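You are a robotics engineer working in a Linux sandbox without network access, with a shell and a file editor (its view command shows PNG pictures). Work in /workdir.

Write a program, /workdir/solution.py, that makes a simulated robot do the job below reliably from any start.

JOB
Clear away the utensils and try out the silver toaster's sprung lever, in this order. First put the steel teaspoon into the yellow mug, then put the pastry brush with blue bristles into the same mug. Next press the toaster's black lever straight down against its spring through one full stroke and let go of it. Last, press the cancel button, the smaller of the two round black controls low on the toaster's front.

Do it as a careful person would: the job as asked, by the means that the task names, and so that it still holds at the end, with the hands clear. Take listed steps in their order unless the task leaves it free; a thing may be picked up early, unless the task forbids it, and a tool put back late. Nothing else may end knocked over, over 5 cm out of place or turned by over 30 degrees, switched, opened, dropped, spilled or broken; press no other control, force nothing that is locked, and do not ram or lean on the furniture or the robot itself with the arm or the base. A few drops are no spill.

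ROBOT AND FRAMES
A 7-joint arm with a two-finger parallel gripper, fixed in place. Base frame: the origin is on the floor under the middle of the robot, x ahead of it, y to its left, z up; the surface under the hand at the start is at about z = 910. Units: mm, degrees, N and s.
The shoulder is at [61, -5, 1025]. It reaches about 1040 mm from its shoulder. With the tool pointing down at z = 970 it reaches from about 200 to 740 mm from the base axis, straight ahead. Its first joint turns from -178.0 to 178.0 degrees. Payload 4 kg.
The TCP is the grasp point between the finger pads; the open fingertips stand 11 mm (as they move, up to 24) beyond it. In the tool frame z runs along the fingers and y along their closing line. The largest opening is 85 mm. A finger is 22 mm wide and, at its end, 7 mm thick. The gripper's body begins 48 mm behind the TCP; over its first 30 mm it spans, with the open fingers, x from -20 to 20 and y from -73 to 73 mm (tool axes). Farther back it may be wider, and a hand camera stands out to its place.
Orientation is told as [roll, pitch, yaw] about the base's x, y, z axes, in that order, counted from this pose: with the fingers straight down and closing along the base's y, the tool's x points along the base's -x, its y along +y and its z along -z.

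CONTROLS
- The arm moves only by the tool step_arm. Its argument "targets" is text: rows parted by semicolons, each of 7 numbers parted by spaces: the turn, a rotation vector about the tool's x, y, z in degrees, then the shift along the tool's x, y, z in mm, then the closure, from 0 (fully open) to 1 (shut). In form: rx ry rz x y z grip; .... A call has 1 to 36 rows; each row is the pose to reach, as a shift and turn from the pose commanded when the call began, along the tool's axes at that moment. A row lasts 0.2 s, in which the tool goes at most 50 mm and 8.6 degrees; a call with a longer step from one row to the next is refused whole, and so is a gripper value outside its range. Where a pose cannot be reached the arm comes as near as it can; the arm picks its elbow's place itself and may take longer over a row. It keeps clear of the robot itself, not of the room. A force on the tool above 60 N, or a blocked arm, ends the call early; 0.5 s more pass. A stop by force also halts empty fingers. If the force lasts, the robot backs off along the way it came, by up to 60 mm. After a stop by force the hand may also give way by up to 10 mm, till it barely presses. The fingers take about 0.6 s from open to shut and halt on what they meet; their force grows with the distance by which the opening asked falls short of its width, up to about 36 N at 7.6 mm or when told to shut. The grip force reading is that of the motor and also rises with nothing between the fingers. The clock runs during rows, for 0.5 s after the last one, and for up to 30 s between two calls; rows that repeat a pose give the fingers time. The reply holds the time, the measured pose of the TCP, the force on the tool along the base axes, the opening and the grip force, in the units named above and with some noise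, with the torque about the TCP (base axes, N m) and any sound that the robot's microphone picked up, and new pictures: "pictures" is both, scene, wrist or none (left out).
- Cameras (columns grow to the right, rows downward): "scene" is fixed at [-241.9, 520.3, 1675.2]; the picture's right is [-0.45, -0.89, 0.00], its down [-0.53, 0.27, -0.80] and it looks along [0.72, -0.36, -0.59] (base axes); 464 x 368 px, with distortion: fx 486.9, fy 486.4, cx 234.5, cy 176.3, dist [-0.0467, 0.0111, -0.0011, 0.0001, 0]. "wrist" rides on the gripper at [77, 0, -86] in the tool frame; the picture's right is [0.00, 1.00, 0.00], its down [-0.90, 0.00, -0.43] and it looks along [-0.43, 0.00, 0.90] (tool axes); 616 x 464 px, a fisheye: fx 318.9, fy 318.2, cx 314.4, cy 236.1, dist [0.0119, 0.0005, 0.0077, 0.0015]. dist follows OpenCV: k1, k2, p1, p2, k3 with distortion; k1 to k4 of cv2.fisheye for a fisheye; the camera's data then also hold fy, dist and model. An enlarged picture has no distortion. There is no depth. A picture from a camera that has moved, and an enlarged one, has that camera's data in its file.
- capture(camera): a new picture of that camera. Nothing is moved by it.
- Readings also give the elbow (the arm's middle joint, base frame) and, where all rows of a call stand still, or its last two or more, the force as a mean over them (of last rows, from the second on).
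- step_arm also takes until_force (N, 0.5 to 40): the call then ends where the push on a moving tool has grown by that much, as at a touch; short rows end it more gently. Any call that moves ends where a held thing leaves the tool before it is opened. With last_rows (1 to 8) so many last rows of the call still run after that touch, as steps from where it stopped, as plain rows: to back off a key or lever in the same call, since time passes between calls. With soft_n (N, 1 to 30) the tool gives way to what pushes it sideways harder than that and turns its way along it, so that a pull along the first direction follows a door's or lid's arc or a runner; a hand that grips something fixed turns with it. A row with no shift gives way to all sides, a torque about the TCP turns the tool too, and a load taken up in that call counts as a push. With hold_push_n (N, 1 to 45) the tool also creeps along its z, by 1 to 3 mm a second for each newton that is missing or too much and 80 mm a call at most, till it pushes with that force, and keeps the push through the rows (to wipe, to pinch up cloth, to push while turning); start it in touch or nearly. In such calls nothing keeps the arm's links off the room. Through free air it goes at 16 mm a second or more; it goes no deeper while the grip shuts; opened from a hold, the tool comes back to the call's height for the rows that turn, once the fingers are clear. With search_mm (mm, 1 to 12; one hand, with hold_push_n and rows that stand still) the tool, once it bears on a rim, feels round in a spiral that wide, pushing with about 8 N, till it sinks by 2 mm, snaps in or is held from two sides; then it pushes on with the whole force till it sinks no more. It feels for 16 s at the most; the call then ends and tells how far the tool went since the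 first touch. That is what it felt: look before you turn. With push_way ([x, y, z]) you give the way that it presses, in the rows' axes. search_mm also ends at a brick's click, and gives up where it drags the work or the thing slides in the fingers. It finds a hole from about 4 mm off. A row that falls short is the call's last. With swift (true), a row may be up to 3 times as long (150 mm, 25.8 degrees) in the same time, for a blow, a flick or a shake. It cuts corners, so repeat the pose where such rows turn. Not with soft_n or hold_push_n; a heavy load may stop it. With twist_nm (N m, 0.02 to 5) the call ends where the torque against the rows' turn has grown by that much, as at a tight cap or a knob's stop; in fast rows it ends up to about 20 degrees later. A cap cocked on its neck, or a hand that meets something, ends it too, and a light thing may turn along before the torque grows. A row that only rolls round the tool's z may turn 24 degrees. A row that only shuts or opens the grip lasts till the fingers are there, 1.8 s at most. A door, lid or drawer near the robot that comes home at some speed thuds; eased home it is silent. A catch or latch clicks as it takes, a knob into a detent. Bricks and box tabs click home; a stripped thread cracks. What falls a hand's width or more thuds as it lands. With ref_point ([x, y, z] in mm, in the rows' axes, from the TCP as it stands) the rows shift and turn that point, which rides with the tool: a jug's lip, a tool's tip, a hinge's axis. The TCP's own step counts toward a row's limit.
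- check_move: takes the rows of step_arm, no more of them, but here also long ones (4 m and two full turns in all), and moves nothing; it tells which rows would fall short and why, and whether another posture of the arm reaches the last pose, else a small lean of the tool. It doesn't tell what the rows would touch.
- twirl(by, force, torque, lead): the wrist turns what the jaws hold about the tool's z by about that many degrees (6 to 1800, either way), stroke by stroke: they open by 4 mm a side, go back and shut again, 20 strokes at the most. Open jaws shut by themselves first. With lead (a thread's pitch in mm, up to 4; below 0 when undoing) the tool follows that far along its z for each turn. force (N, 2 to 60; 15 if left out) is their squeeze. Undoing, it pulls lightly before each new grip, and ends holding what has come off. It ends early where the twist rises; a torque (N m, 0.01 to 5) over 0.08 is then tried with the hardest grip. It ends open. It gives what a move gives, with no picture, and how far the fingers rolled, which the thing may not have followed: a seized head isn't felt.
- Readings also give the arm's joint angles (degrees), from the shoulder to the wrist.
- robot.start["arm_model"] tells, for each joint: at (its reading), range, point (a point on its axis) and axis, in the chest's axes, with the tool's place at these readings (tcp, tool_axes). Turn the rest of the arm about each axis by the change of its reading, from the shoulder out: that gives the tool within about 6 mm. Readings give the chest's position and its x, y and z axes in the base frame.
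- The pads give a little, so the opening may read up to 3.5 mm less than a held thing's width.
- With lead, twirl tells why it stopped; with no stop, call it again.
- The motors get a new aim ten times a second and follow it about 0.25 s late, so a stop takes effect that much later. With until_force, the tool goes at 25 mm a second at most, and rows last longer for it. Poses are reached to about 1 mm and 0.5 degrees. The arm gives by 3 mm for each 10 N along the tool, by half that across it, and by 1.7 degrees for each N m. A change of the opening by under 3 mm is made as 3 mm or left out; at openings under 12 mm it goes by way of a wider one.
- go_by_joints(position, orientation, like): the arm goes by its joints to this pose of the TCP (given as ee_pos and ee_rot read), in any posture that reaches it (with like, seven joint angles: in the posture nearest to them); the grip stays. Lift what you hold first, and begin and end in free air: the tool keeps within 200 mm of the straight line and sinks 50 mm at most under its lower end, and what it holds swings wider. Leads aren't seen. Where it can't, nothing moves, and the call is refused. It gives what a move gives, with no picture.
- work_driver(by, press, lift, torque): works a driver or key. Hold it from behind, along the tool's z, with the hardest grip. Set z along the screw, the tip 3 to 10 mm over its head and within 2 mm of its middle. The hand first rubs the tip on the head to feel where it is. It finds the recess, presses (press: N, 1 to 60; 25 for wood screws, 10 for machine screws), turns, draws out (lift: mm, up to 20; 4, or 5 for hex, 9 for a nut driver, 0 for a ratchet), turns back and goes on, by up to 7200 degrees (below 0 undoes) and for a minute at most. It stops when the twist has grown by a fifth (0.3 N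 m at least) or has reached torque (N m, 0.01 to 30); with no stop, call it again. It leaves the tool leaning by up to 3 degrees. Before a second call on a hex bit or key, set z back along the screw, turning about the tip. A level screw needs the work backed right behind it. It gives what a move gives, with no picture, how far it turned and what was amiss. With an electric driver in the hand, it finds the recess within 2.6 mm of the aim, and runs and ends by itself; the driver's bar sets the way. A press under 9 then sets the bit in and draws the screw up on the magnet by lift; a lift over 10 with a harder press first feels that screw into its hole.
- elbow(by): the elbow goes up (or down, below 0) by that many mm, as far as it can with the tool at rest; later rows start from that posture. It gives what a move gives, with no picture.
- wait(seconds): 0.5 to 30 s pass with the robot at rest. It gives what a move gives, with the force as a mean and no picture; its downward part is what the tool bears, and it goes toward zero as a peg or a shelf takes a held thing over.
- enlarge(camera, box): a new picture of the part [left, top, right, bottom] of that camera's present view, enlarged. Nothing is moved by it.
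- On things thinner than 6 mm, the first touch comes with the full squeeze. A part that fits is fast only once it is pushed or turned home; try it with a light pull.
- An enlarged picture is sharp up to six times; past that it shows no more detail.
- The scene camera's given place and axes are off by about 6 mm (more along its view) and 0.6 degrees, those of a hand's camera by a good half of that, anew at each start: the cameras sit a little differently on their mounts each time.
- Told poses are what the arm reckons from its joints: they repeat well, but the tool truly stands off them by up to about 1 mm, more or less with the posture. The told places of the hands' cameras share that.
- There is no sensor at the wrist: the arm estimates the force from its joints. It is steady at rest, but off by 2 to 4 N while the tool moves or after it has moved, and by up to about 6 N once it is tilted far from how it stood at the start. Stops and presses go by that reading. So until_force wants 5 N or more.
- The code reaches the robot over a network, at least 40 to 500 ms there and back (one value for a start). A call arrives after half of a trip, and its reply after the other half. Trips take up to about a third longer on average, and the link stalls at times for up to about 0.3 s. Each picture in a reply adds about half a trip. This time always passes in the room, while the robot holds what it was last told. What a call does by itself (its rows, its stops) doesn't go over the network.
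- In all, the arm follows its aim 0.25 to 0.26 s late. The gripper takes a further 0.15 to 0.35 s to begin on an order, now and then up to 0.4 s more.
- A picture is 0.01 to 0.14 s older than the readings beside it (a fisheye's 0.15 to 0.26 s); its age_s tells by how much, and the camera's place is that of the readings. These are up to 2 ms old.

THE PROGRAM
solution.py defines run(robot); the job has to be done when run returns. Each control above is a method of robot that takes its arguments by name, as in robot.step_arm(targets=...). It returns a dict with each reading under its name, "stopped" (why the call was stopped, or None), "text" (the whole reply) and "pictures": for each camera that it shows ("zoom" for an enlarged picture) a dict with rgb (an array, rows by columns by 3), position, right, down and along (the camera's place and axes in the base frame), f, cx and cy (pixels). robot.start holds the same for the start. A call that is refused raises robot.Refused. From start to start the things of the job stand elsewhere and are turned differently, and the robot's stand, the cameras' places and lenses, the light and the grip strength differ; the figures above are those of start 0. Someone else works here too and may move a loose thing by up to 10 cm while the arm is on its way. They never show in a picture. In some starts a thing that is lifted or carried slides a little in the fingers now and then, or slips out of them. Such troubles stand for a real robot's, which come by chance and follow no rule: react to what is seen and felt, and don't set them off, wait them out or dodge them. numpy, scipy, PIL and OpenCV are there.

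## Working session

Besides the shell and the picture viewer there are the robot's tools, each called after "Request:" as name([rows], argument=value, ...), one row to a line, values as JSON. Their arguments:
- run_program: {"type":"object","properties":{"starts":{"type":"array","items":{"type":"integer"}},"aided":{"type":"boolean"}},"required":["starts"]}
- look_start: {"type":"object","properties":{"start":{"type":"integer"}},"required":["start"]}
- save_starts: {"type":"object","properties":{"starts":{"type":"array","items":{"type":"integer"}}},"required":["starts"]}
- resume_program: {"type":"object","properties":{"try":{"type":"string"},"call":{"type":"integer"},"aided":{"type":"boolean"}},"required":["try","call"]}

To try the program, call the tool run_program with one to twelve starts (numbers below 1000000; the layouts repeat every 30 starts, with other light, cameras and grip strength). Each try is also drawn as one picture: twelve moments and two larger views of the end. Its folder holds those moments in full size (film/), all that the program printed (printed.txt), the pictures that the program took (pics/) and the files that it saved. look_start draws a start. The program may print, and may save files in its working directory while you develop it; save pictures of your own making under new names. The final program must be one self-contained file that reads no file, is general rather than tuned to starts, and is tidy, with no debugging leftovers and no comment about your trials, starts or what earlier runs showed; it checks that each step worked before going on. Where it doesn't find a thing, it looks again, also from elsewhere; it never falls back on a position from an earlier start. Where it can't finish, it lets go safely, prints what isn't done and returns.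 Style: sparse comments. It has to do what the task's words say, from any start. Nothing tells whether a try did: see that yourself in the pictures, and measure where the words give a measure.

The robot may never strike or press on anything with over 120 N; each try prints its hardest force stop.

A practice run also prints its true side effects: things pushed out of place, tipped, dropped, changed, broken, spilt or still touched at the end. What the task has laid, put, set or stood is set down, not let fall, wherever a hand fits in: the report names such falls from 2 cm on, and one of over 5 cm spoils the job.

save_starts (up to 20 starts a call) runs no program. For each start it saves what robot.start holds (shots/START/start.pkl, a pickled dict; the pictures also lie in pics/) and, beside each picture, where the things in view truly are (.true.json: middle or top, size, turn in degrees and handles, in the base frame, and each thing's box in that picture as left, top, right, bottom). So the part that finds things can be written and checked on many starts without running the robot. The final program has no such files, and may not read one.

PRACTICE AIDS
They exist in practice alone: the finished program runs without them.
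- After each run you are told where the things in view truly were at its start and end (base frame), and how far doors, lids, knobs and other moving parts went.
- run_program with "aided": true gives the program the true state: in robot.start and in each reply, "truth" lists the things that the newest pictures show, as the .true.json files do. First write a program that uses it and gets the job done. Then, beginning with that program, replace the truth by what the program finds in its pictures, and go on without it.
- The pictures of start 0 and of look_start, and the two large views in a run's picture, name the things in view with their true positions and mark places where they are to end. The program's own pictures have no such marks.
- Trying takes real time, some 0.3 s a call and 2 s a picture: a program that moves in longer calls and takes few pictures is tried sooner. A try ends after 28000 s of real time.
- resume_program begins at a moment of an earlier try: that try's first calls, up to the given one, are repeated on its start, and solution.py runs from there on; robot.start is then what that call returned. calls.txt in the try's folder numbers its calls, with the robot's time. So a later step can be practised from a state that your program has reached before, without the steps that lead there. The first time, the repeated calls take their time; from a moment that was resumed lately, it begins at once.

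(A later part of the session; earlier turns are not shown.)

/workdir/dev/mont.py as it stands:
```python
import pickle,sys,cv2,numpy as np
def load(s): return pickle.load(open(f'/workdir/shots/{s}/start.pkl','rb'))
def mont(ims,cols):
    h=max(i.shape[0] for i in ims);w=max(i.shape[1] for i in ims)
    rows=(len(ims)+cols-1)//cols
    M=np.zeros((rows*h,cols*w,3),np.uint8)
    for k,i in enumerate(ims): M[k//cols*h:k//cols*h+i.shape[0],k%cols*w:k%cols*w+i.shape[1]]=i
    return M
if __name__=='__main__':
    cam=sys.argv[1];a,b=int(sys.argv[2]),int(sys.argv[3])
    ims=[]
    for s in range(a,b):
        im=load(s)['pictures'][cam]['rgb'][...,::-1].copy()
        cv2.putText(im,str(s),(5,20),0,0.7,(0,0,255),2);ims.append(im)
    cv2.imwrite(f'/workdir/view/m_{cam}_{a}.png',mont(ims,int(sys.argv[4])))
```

View /workdir/view/a.png

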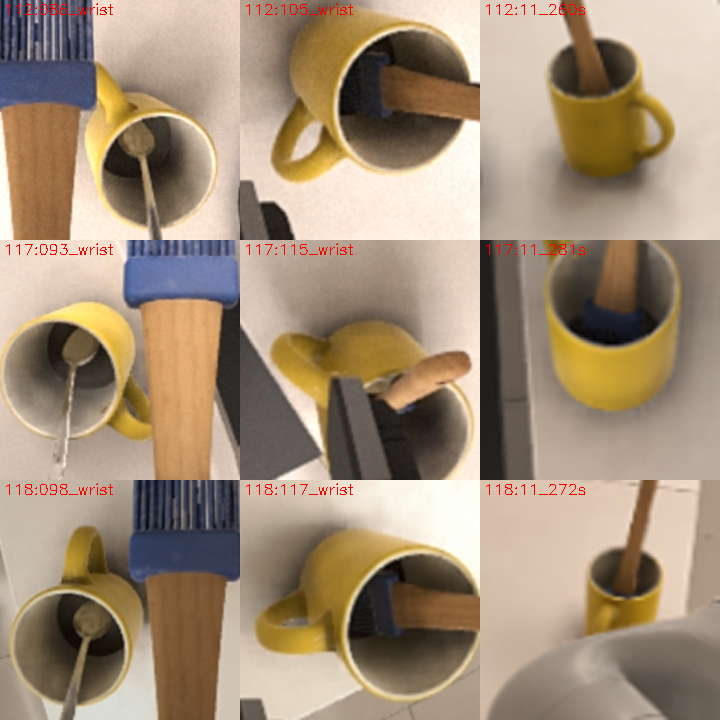

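Request:
run_program(starts=[120,121,122,123,124,125,126,127,128,129], aided=false)

```text
start 120: the program ran to its end; ended at 303 s after 140 calls; force stops 0; side effects: none; picture: runs/031_start120/film.png
truly, at the start (base frame, mm): teaspoon middle [446.0, 427.0, 917.0], turned 135.0 degrees; mug middle [339.0, -28.0, 957.0], turned -1.0 degrees; pastry brush middle [570.0, 250.0, 1105.0], turned 0.0 degrees; toaster lever middle [571.0, 250.0, 1036.0], slid to -0.0 (shut 0.0, open 76.0); toaster cancel button middle [465.0, 280.0, 948.0], slid to -0.0 (shut 0.0, open 2.0); kettle lid middle [608.0, -236.0, 1125.0], turned to -0.0 degrees (shut 0.0, open 82.0); toaster browning dial middle [462.0, 220.0, 948.0], turned to 100.0 degrees (shut 0.0, open 250.0); toaster middle [602.0, 250.0, 1005.0], turned -90.0 degrees; kettle middle [612.0, -263.0, 1024.0], turned -80.0 degrees; kettle switch middle [521.0, -304.0, 948.0], turned to 0.0 degrees (shut 0.0, open 14.0)
truly, at the end (base frame, mm): teaspoon middle [329.0, -48.0, 981.0], turned 105.0 degrees; mug middle [339.0, -27.0, 957.0], turned -1.0 degrees; pastry brush middle [336.0, -50.0, 1010.0], turned 119.0 degrees; toaster lever middle [571.0, 250.0, 1036.0], slid to -0.0 (shut 0.0, open 76.0); toaster cancel button middle [465.0, 280.0, 948.0], slid to -0.0 (shut 0.0, open 2.0); toaster browning dial middle [462.0, 220.0, 948.0], turned to 100.0 degrees (shut 0.0, open 250.0); toaster middle [602.0, 250.0, 1005.0], turned -90.0 degrees
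truly, parts that move: toaster lever slides from 0 (shut) to 76 (open) mm: -0 at the start, -0 to 75.6 on the way, -0 at the end; toaster cancel button slides from 0 (shut) to 2 (open) mm: -0 at the start, -0 to 1.9 on the way, -0 at the end; kettle lid turns from 0 (shut) to 82 (open) degrees: -0 at the start, -0 to -0 on the way, -0 at the end; toaster browning dial turns from 0 (shut) to 250 (open) degrees: 100 at the start, 100 to 100 on the way, 100 at the end; kettle switch turns from 0 (shut) to 14 (open) degrees: 0 at the start, 0 to 0 on the way, 0 at the end

start 121: the program ran to its end; ended at 269 s after 116 calls; force stops 0; side effects: none; picture: runs/031_start121/film.png
truly, at the start (base frame, mm): teaspoon middle [450.0, 449.0, 917.0], turned 33.0 degrees; mug middle [432.0, -157.0, 957.0], turned 114.0 degrees; pastry brush middle [570.0, 250.0, 1105.0], turned 0.0 degrees; toaster lever middle [571.0, 250.0, 1036.0], slid to -0.0 (shut 0.0, open 76.0); toaster browning dial middle [462.0, 220.0, 948.0], turned to 100.0 degrees (shut 0.0, open 250.0)
truly, at the end (base frame, mm): teaspoon middle [439.0, -195.0, 981.0], turned 90.0 degrees; mug middle [432.0, -157.0, 957.0], turned 114.0 degrees; pastry brush middle [439.0, -200.0, 1010.0], turned 91.0 degrees; toaster lever middle [571.0, 250.0, 1036.0], slid to -0.0 (shut 0.0, open 76.0); toaster cancel button middle [465.0, 280.0, 948.0], slid to -0.0 (shut 0.0, open 2.0); toaster browning dial middle [462.0, 220.0, 948.0], turned to 100.0 degrees (shut 0.0, open 250.0); toaster middle [602.0, 250.0, 1005.0], turned -90.0 degrees
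truly, parts that move: toaster lever slides from 0 (shut) to 76 (open) mm: -0 at the start, -0 to 75.6 on the way, -0 at the end; toaster browning dial turns from 0 (shut) to 250 (open) degrees: 100 at the start, 100 to 100 on the way, 100 at the end; kettle lid turns from 0 (shut) to 82 (open) degrees: -0 at the start, -0 to -0 on the way, -0 at the end; kettle switch turns from 0 (shut) to 14 (open) degrees: 0 at the start, 0 to 0 on the way, 0 at the end; toaster cancel button slides from 0 (shut) to 2 (open) mm: -0 at the start, -0 to 1.7 on the way, -0 at the end

start 122: the program ran to its end; ended at 327 s after 133 calls; force stops 0; side effects: none; picture: runs/031_start122/film.png
truly, at the start (base frame, mm): teaspoon middle [402.0, 478.0, 917.0], turned -1.0 degrees; mug middle [646.0, 40.0, 957.0], turned -87.0 degrees; pastry brush middle [570.0, 250.0, 1105.0], turned 0.0 degrees; toaster lever middle [571.0, 250.0, 1036.0], slid to -0.0 (shut 0.0, open 76.0); toaster cancel button middle [465.0, 280.0, 948.0], slid to -0.0 (shut 0.0, open 2.0); toaster browning dial middle [462.0, 220.0, 948.0], turned to 100.0 degrees (shut 0.0, open 250.0); toaster middle [602.0, 250.0, 1005.0], turned -90.0 degrees; kettle lid middle [608.0, -236.0, 1125.0], turned to -0.0 degrees (shut 0.0, open 82.0)
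truly, at the end (base frame, mm): teaspoon middle [659.0, 78.0, 984.0], turned -104.0 degrees; mug middle [646.0, 40.0, 957.0], turned -87.0 degrees; pastry brush middle [670.0, 76.0, 1009.0], turned -140.0 degrees; toaster lever middle [571.0, 250.0, 1036.0], slid to -0.0 (shut 0.0, open 76.0); toaster cancel button middle [465.0, 280.0, 948.0], slid to -0.0 (shut 0.0, open 2.0); toaster browning dial middle [462.0, 220.0, 948.0], turned to 100.0 degrees (shut 0.0, open 250.0); toaster middle [602.0, 250.0, 1005.0], turned -90.0 degrees
truly, parts that move: toaster lever slides from 0 (shut) to 76 (open) mm: -0 at the start, -0 to 75.6 on the way, -0 at the end; toaster cancel button slides from 0 (shut) to 2 (open) mm: -0 at the start, -0 to 1.9 on the way, -0 at the end; toaster browning dial turns from 0 (shut) to 250 (open) degrees: 100 at the start, 100 to 100 on the way, 100 at the end; kettle lid turns from 0 (shut) to 82 (open) degrees: -0 at the start, -0 to -0 on the way, -0 at the end; kettle switch turns from 0 (shut) to 14 (open) degrees: 0 at the start, 0 to 0 on the way, 0 at the end

start 123: the program ran to its end; ended at 288 s after 116 calls; force stops 0; side effects: none; picture: runs/031_start123/film.png
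truly, at the start (base frame, mm): teaspoon middle [213.0, 366.0, 917.0], turned -73.0 degrees; mug middle [365.0, -113.0, 957.0], turned -109.0 degrees; pastry brush middle [520.0, 300.0, 1105.0], turned 0.0 degrees; toaster lever middle [521.0, 300.0, 1036.0], slid to -0.0 (shut 0.0, open 76.0); toaster browning dial middle [412.0, 270.0, 948.0], turned to 100.0 degrees (shut 0.0, open 250.0)
truly, at the end (base frame, mm): teaspoon middle [387.0, -80.0, 981.0], turned -135.0 degrees; mug middle [365.0, -113.0, 957.0], turned -109.0 degrees; pastry brush middle [392.0, -79.0, 1010.0], turned -138.0 degrees; toaster lever middle [521.0, 300.0, 1036.0], slid to -0.0 (shut 0.0, open 76.0); toaster cancel button middle [415.0, 330.0, 948.0], slid to -0.0 (shut 0.0, open 2.0); toaster browning dial middle [412.0, 270.0, 948.0], turned to 100.0 degrees (shut 0.0, open 250.0); toaster middle [552.0, 300.0, 1005.0], turned -90.0 degrees
truly, parts that move: toaster lever slides from 0 (shut) to 76 (open) mm: -0 at the start, -0 to 75.7 on the way, -0 at the end; toaster browning dial turns from 0 (shut) to 250 (open) degrees: 100 at the start, 100 to 100 on the way, 100 at the end; toaster cancel button slides from 0 (shut) to 2 (open) mm: -0 at the start, -0 to 1.9 on the way, -0 at the end; kettle lid turns from 0 (shut) to 82 (open) degrees: -0 at the start, -0 to -0 on the way, -0 at the end; kettle switch turns from 0 (shut) to 14 (open) degrees: 0 at the start, 0 to 0 on the way, 0 at the end

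start 124: the program ran to its end; ended at 289 s after 112 calls; force stops 0; side effects: none; picture: runs/031_start124/film.png
truly, at the start (base frame, mm): teaspoon middle [478.0, 469.0, 917.0], turned -18.0 degrees; mug middle [260.0, -3.0, 957.0], turned 163.0 degrees; pastry brush middle [520.0, 200.0, 1105.0], turned 0.0 degrees; toaster lever middle [521.0, 200.0, 1036.0], slid to -0.0 (shut 0.0, open 76.0); toaster browning dial middle [412.0, 170.0, 948.0], turned to 100.0 degrees (shut 0.0, open 250.0)
truly, at the end (base frame, mm): mug middle [260.0, -3.0, 957.0], turned 163.0 degrees; pastry brush middle [291.0, 16.0, 1010.0], turned -116.0 degrees; toaster lever middle [521.0, 200.0, 1036.0], slid to -0.0 (shut 0.0, open 76.0); toaster cancel button middle [415.0, 230.0, 948.0], slid to -0.0 (shut 0.0, open 2.0); toaster browning dial middle [412.0, 170.0, 948.0], turned to 100.0 degrees (shut 0.0, open 250.0); toaster middle [552.0, 200.0, 1005.0], turned -90.0 degrees
truly, parts that move: toaster lever slides from 0 (shut) to 76 (open) mm: -0 at the start, -0 to 75.6 on the way, -0 at the end; toaster browning dial turns from 0 (shut) to 250 (open) degrees: 100 at the start, 100 to 100 on the way, 100 at the end; kettle lid turns from 0 (shut) to 82 (open) degrees: -0 at the start, -0 to -0 on the way, -0 at the end; kettle switch turns from 0 (shut) to 14 (open) degrees: 0 at the start, 0 to 0 on the way, 0 at the end; toaster cancel button slides from 0 (shut) to 2 (open) mm: -0 at the start, -0 to 2 on the way, -0 at the end

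start 125: the program ran to its end; ended at 260 s after 107 calls; force stops 0; side effects: none; picture: runs/031_start125/film.png
truly, at the start (base frame, mm): teaspoon middle [492.0, 604.0, 917.0], turned 16.0 degrees; mug middle [239.0, 159.0, 957.0], turned 170.0 degrees; pastry brush middle [520.0, 300.0, 1105.0], turned 0.0 degrees; toaster lever middle [521.0, 300.0, 1036.0], slid to -0.0 (shut 0.0, open 76.0); kettle lid middle [558.0, -186.0, 1125.0], turned to -0.0 degrees (shut 0.0, open 82.0); toaster browning dial middle [412.0, 270.0, 948.0], turned to 100.0 degrees (shut 0.0, open 250.0); toaster middle [552.0, 300.0, 1005.0], turned -90.0 degrees; kettle middle [562.0, -213.0, 1024.0], turned -80.0 degrees
truly, at the end (base frame, mm): teaspoon middle [250.0, 176.0, 981.0], turned -70.0 degrees; mug middle [239.0, 159.0, 957.0], turned 170.0 degrees; pastry brush middle [255.0, 184.0, 1010.0], turned -78.0 degrees; toaster lever middle [521.0, 300.0, 1036.0], slid to -0.0 (shut 0.0, open 76.0); toaster cancel button middle [415.0, 330.0, 948.0], slid to -0.0 (shut 0.0, open 2.0); toaster browning dial middle [412.0, 270.0, 948.0], turned to 100.0 degrees (shut 0.0, open 250.0); toaster middle [552.0, 300.0, 1005.0], turned -90.0 degrees
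truly, parts that move: toaster lever slides from 0 (shut) to 76 (open) mm: -0 at the start, -0 to 75.7 on the way, -0 at the end; kettle lid turns from 0 (shut) to 82 (open) degrees: -0 at the start, -0 to -0 on the way, -0 at the end; toaster browning dial turns from 0 (shut) to 250 (open) degrees: 100 at the start, 100 to 100 on the way, 100 at the end; kettle switch turns from 0 (shut) to 14 (open) degrees: 0 at the start, 0 to 0 on the way, 0 at the end; egg box lid turns from 0 (shut) to 150 (open) degrees: -0 at the start, -0 to -0 on the way, -0 at the end; toaster cancel button slides from 0 (shut) to 2 (open) mm: -0 at the start, -0 to 1.9 on the way, -0 at the end

start 126: the program ran to its end; ended at 481 s after 250 calls; force stops 0; side effects: none; picture: runs/031_start126/film.png
truly, at the start (base frame, mm): teaspoon middle [379.0, 166.0, 917.0], turned -49.0 degrees; mug middle [397.0, -280.0, 957.0], turned -155.0 degrees; pastry brush middle [620.0, 250.0, 1105.0], turned 0.0 degrees; toaster lever middle [621.0, 250.0, 1036.0], slid to -0.0 (shut 0.0, open 76.0); toaster browning dial middle [512.0, 220.0, 948.0], turned to 100.0 degrees (shut 0.0, open 250.0)
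truly, at the end (base frame, mm): teaspoon middle [408.0, -295.0, 980.0], turned 68.0 degrees; mug middle [397.0, -280.0, 957.0], turned -155.0 degrees; pastry brush middle [415.0, -303.0, 1007.0], turned 91.0 degrees; toaster lever middle [621.0, 250.0, 1036.0], slid to -0.0 (shut 0.0, open 76.0); toaster cancel button middle [515.0, 280.0, 948.0], slid to -0.0 (shut 0.0, open 2.0); toaster browning dial middle [512.0, 220.0, 948.0], turned to 100.0 degrees (shut 0.0, open 250.0); toaster middle [652.0, 250.0, 1005.0], turned -90.0 degrees
truly, parts that move: toaster lever slides from 0 (shut) to 76 (open) mm: -0 at the start, -0 to 75.6 on the way, -0 at the end; toaster browning dial turns from 0 (shut) to 250 (open) degrees: 100 at the start, 100 to 100 on the way, 100 at the end; kettle lid turns from 0 (shut) to 82 (open) degrees: -0 at the start, -0 to -0 on the way, -0 at the end; kettle switch turns from 0 (shut) to 14 (open) degrees: 0 at the start, 0 to 0 on the way, 0 at the end; toaster cancel button slides from 0 (shut) to 2 (open) mm: -0 at the start, -0 to 1.6 on the way, -0 at the end

start 127: the program ran to its end; ended at 360 s after 159 calls; force stops 0; side effects: none; picture: runs/031_start127/film.png
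truly, at the start (base frame, mm): teaspoon middle [689.0, 478.0, 917.0], turned -22.0 degrees; mug middle [376.0, -136.0, 957.0], turned 154.0 degrees; pastry brush middle [620.0, 250.0, 1105.0], turned 0.0 degrees; toaster lever middle [621.0, 250.0, 1036.0], slid to -0.0 (shut 0.0, open 76.0); toaster cancel button middle [515.0, 280.0, 948.0], slid to -0.0 (shut 0.0, open 2.0); kettle lid middle [658.0, -236.0, 1125.0], turned to -0.0 degrees (shut 0.0, open 82.0); kettle switch middle [571.0, -304.0, 948.0], turned to 0.0 degrees (shut 0.0, open 14.0); kettle middle [662.0, -263.0, 1024.0], turned -80.0 degrees; toaster browning dial middle [512.0, 220.0, 948.0], turned to 100.0 degrees (shut 0.0, open 250.0)
truly, at the end (base frame, mm): teaspoon middle [413.0, -133.0, 981.0], turned -152.0 degrees; mug middle [376.0, -136.0, 957.0], turned 154.0 degrees; pastry brush middle [414.0, -132.0, 1011.0], turned -152.0 degrees; toaster lever middle [621.0, 250.0, 1036.0], slid to -0.0 (shut 0.0, open 76.0); toaster cancel button middle [515.0, 280.0, 948.0], slid to -0.0 (shut 0.0, open 2.0); toaster browning dial middle [512.0, 220.0, 948.0], turned to 100.0 degrees (shut 0.0, open 250.0); toaster middle [652.0, 250.0, 1005.0], turned -90.0 degrees
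truly, parts that move: toaster lever slides from 0 (shut) to 76 (open) mm: -0 at the start, -0 to 75.6 on the way, -0 at the end; toaster cancel button slides from 0 (shut) to 2 (open) mm: -0 at the start, -0 to 1.7 on the way, -0 at the end; kettle lid turns from 0 (shut) to 82 (open) degrees: -0 at the start, -0 to -0 on the way, -0 at the end; kettle switch turns from 0 (shut) to 14 (open) degrees: 0 at the start, 0 to 0 on the way, 0 at the end; toaster browning dial turns from 0 (shut) to 250 (open) degrees: 100 at the start, 100 to 100 on the way, 100 at the end

start 128: the program ran to its end; ended at 266 s after 107 calls; force stops 0; side effects: none; picture: runs/031_start128/film.png
truly, at the start (base frame, mm): teaspoon middle [340.0, 283.0, 917.0], turned -98.0 degrees; mug middle [383.0, -171.0, 957.0], turned -106.0 degrees; pastry brush middle [620.0, 300.0, 1105.0], turned 0.0 degrees; toaster lever middle [621.0, 300.0, 1036.0], slid to -0.0 (shut 0.0, open 76.0); toaster cancel button middle [515.0, 330.0, 948.0], slid to -0.0 (shut 0.0, open 2.0); toaster browning dial middle [512.0, 270.0, 948.0], turned to 100.0 degrees (shut 0.0, open 250.0); kettle lid middle [658.0, -186.0, 1125.0], turned to -0.0 degrees (shut 0.0, open 82.0); toaster middle [652.0, 300.0, 1005.0], turned -90.0 degrees
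truly, at the end (base frame, mm): teaspoon middle [408.0, -145.0, 981.0], turned -152.0 degrees; mug middle [383.0, -171.0, 957.0], turned -106.0 degrees; pastry brush middle [411.0, -141.0, 1010.0], turned -152.0 degrees; toaster lever middle [621.0, 300.0, 1036.0], slid to -0.0 (shut 0.0, open 76.0); toaster cancel button middle [515.0, 330.0, 948.0], slid to -0.0 (shut 0.0, open 2.0); toaster browning dial middle [512.0, 270.0, 948.0], turned to 100.0 degrees (shut 0.0, open 250.0); toaster middle [652.0, 300.0, 1005.0], turned -90.0 degrees
truly, parts that move: toaster lever slides from 0 (shut) to 76 (open) mm: -0 at the start, -0 to 75.6 on the way, -0 at the end; toaster cancel button slides from 0 (shut) to 2 (open) mm: -0 at the start, -0 to 1.6 on the way, -0 at the end; toaster browning dial turns from 0 (shut) to 250 (open) degrees: 100 at the start, 100 to 100 on the way, 100 at the end; kettle lid turns from 0 (shut) to 82 (open) degrees: -0 at the start, -0 to -0 on the way, -0 at the end; kettle switch turns from 0 (shut) to 14 (open) degrees: 0 at the start, 0 to 0 on the way, 0 at the end

start 129: the program ran to its end; ended at 267 s after 111 calls; force stops 0; side effects: none; picture: runs/031_start129/film.png
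truly, at the start (base frame, mm): teaspoon middle [309.0, 220.0, 917.0], turned 139.0 degrees; mug middle [499.0, 25.0, 957.0], turned -30.0 degrees; pastry brush middle [520.0, 250.0, 1105.0], turned 0.0 degrees; toaster lever middle [521.0, 250.0, 1036.0], slid to -0.0 (shut 0.0, open 76.0); toaster cancel button middle [415.0, 280.0, 948.0], slid to -0.0 (shut 0.0, open 2.0); toaster browning dial middle [412.0, 220.0, 948.0], turned to 100.0 degrees (shut 0.0, open 250.0); toaster middle [552.0, 250.0, 1005.0], turned -90.0 degrees
truly, at the end (base frame, mm): teaspoon middle [496.0, 51.0, 981.0], turned -121.0 degrees; mug middle [499.0, 25.0, 957.0], turned -30.0 degrees; pastry brush middle [498.0, 56.0, 1010.0], turned -127.0 degrees; toaster lever middle [521.0, 250.0, 1036.0], slid to -0.0 (shut 0.0, open 76.0); toaster cancel button middle [415.0, 280.0, 948.0], slid to -0.0 (shut 0.0, open 2.0); toaster browning dial middle [412.0, 220.0, 948.0], turned to 100.0 degrees (shut 0.0, open 250.0); toaster middle [552.0, 250.0, 1005.0], turned -90.0 degrees
truly, parts that move: toaster lever slides from 0 (shut) to 76 (open) mm: -0 at the start, -0 to 75.6 on the way, -0 at the end; toaster cancel button slides from 0 (shut) to 2 (open) mm: -0 at the start, -0 to 2 on the way, -0 at the end; toaster browning dial turns from 0 (shut) to 250 (open) degrees: 100 at the start, 100 to 100 on the way, 100 at the end; kettle lid turns from 0 (shut) to 82 (open) degrees: -0 at the start, -0 to -0 on the way, -0 at the end; kettle switch turns from 0 (shut) to 14 (open) degrees: 0 at the start, 0 to 0 on the way, 0 at the end
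```

```bash
cd /workdir && for d in runs/031_start*; do echo -n "$(basename $d | cut -c10-) pics=$(ls $d/pics | grep -c wrist.png) pr=$(wc -c <$d/printed.txt); "; done; echo; cat > dev/allv.py <<'E'
import sys,cv2,glob
sys.path.insert(0,'/workdir/dev')
from mont import mont
ims=[]
for s in sys.argv[4:]:
    fs=sorted(glob.glob(f'/workdir/runs/{sys.argv[3]}_start{s}/pics/*_wrist.png'))[9:-5]
    for f in fs:
        im=cv2.resize(cv2.imread(f)[:400,70:546],None,fx=float(sys.argv[2]),fy=float(sys.argv[2]),interpolation=cv2.INTER_AREA)
        cv2.putText(im,f'{s}:{f[-13:-10]}',(2,11),0,.4,(0,0,255),1); ims.append(im)
cv2.imwrite('/workdir/view/a.png',mont(ims,int(sys.argv[1])))
E
python dev/allv.py 10 0.31 031 126 127
```

```text
120 pics=36 pr=0; 121 pics=31 pr=0; 122 pics=34 pr=0; 123 pics=30 pr=0; 124 pics=29 pr=0; 125 pics=29 pr=0; 126 pics=59 pr=0; 127 pics=40 pr=0; 128 pics=29 pr=0; 129 pics=29 pr=0; 
```

View /workdir/view/a.png

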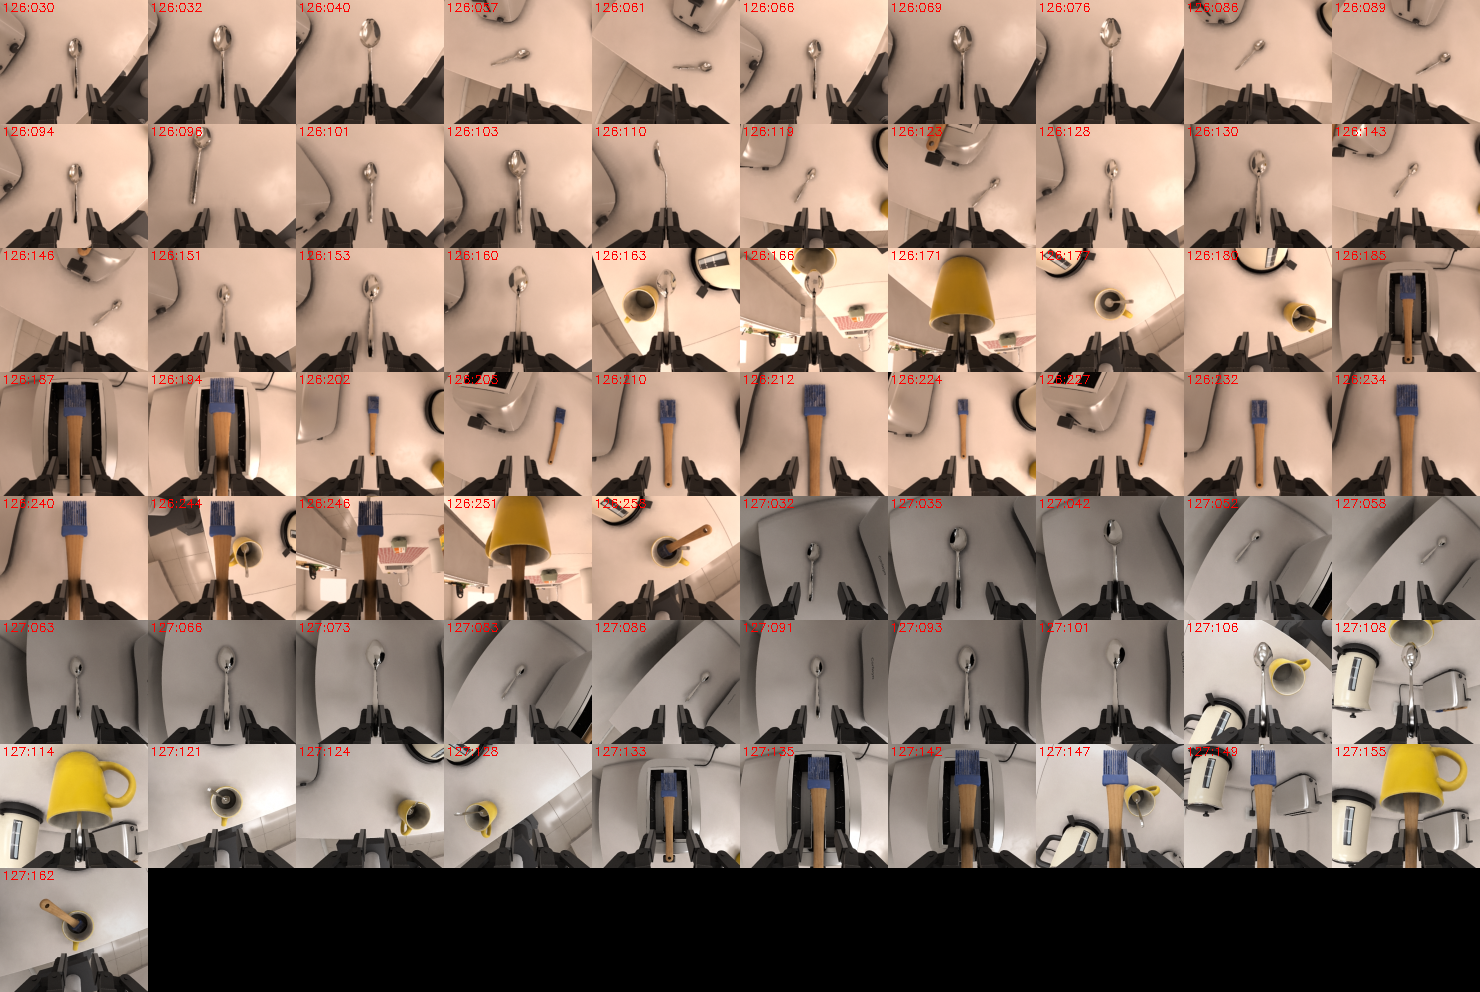

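```bash
cd /workdir && sed -i 's/\[9:-5\]/[9:-5]/' dev/allv.py && python dev/allv.py 14 0.22 031 120 121 122 123 124 && cp view/a.png view/b.png && python dev/allv.py 14 0.22 030 110 115 119; sed -n 100,125p runs/031_start126/calls.txt | awk '{printf "%s:%s:%s ", $1,$2,substr($4,1,2)}'; echo; sed -n 168,190p runs/031_start126/calls.txt | awk '{printf "%s:%s:%s ", $1,$2,substr($4,1,2)}'
```

```text
100:185.8:st 101:192.2:st 102:192.9:ch 103:195.7:st 104:196.7:st 105:198.5:st 106:199.5:st 107:200.8:st 108:202.2:st 109:204.8:st 110:206.6:st 111:208.2:st 112:209.8:st 113:211.6:st 114:212.5:st 115:213.2:ch 116:216.0:st 117:217.0:st 118:217.8:ch 119:220.0:st 120:221.0:st 121:227.1:st 122:228.1:ch 123:230.9:st 124:231.8:st 125:233.7:st 
168:314.8:ch 169:317.0:st 170:317.9:st 171:318.7:ch 172:320.9:st 173:321.9:st 174:327.4:st 175:328.2:ch 176:330.4:st 177:331.4:st 178:333.6:st 179:334.5:st 180:336.2:st 181:337.6:st 182:340.4:st 183:342.6:st 184:344.2:st 185:345.8:st 186:347.6:st 187:348.6:st 188:349.1:ch 189:351.3:st 190:352.3:st 
```

View /workdir/view/b.png

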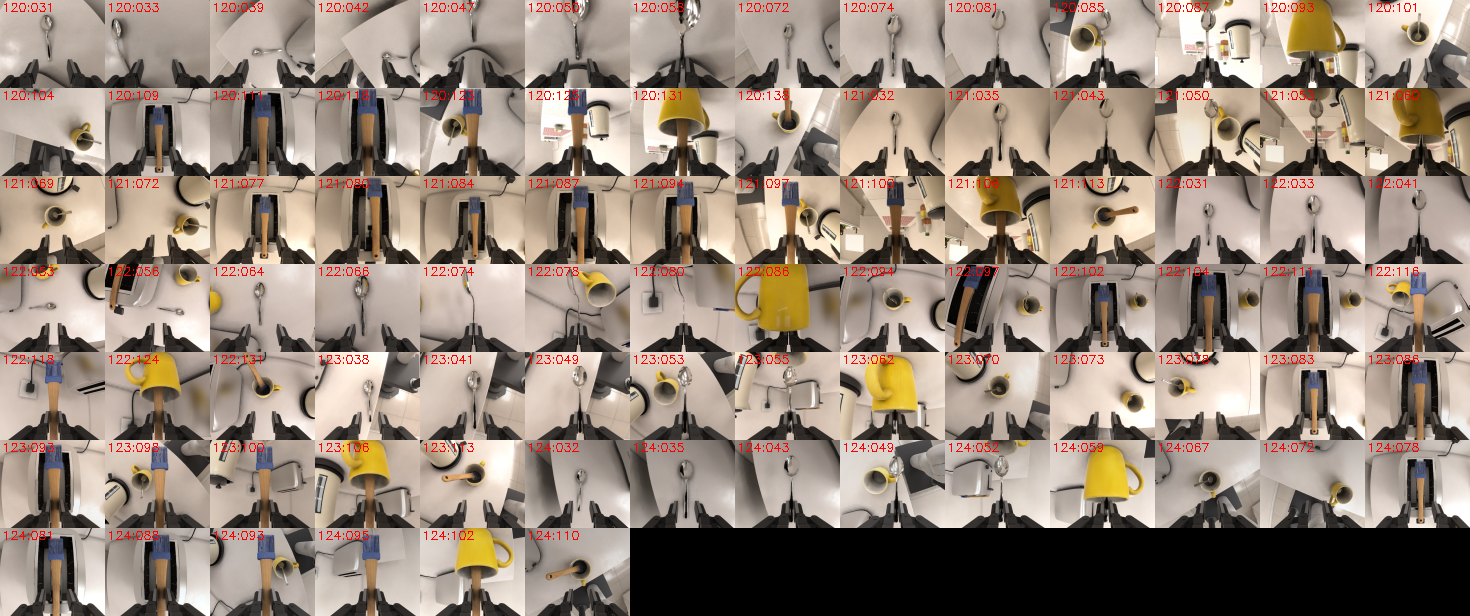

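View /workdir/view/a.png

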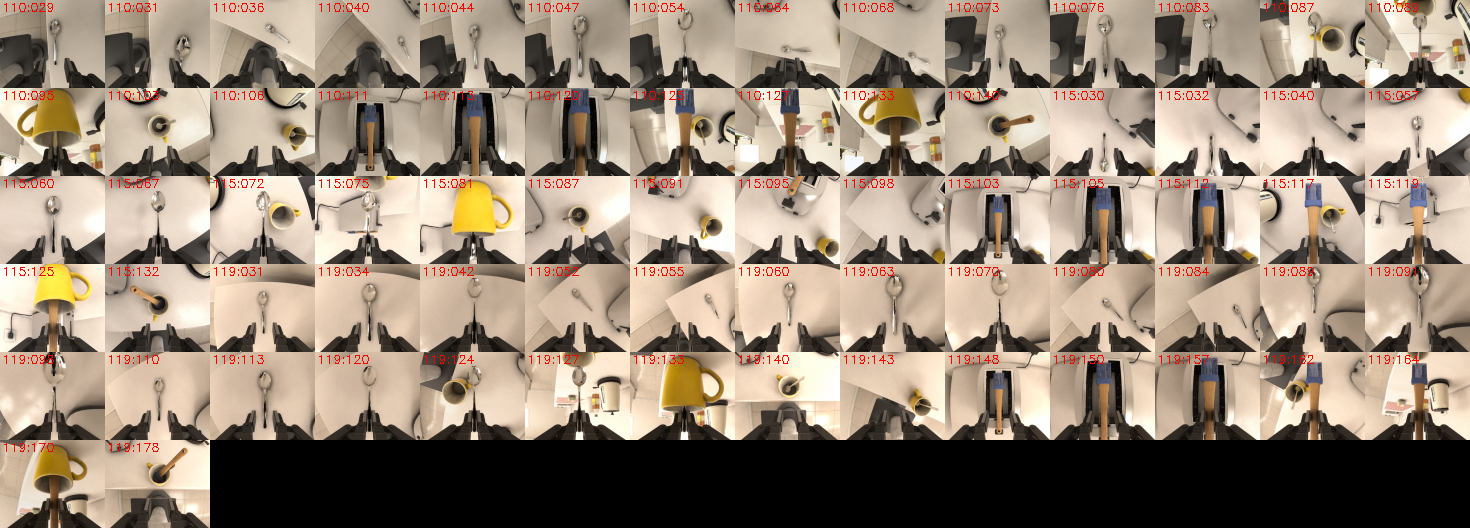

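```bash
cd /workdir && for r in 029_start100 030_start110 031_start129; do cmp solution.py runs/$r/solution.py && echo same $r; done; grep -c -i "truth\|pickle\|imwrite" solution.py
```

```text
same 029_start100
same 030_start110
same 031_start129
0
```

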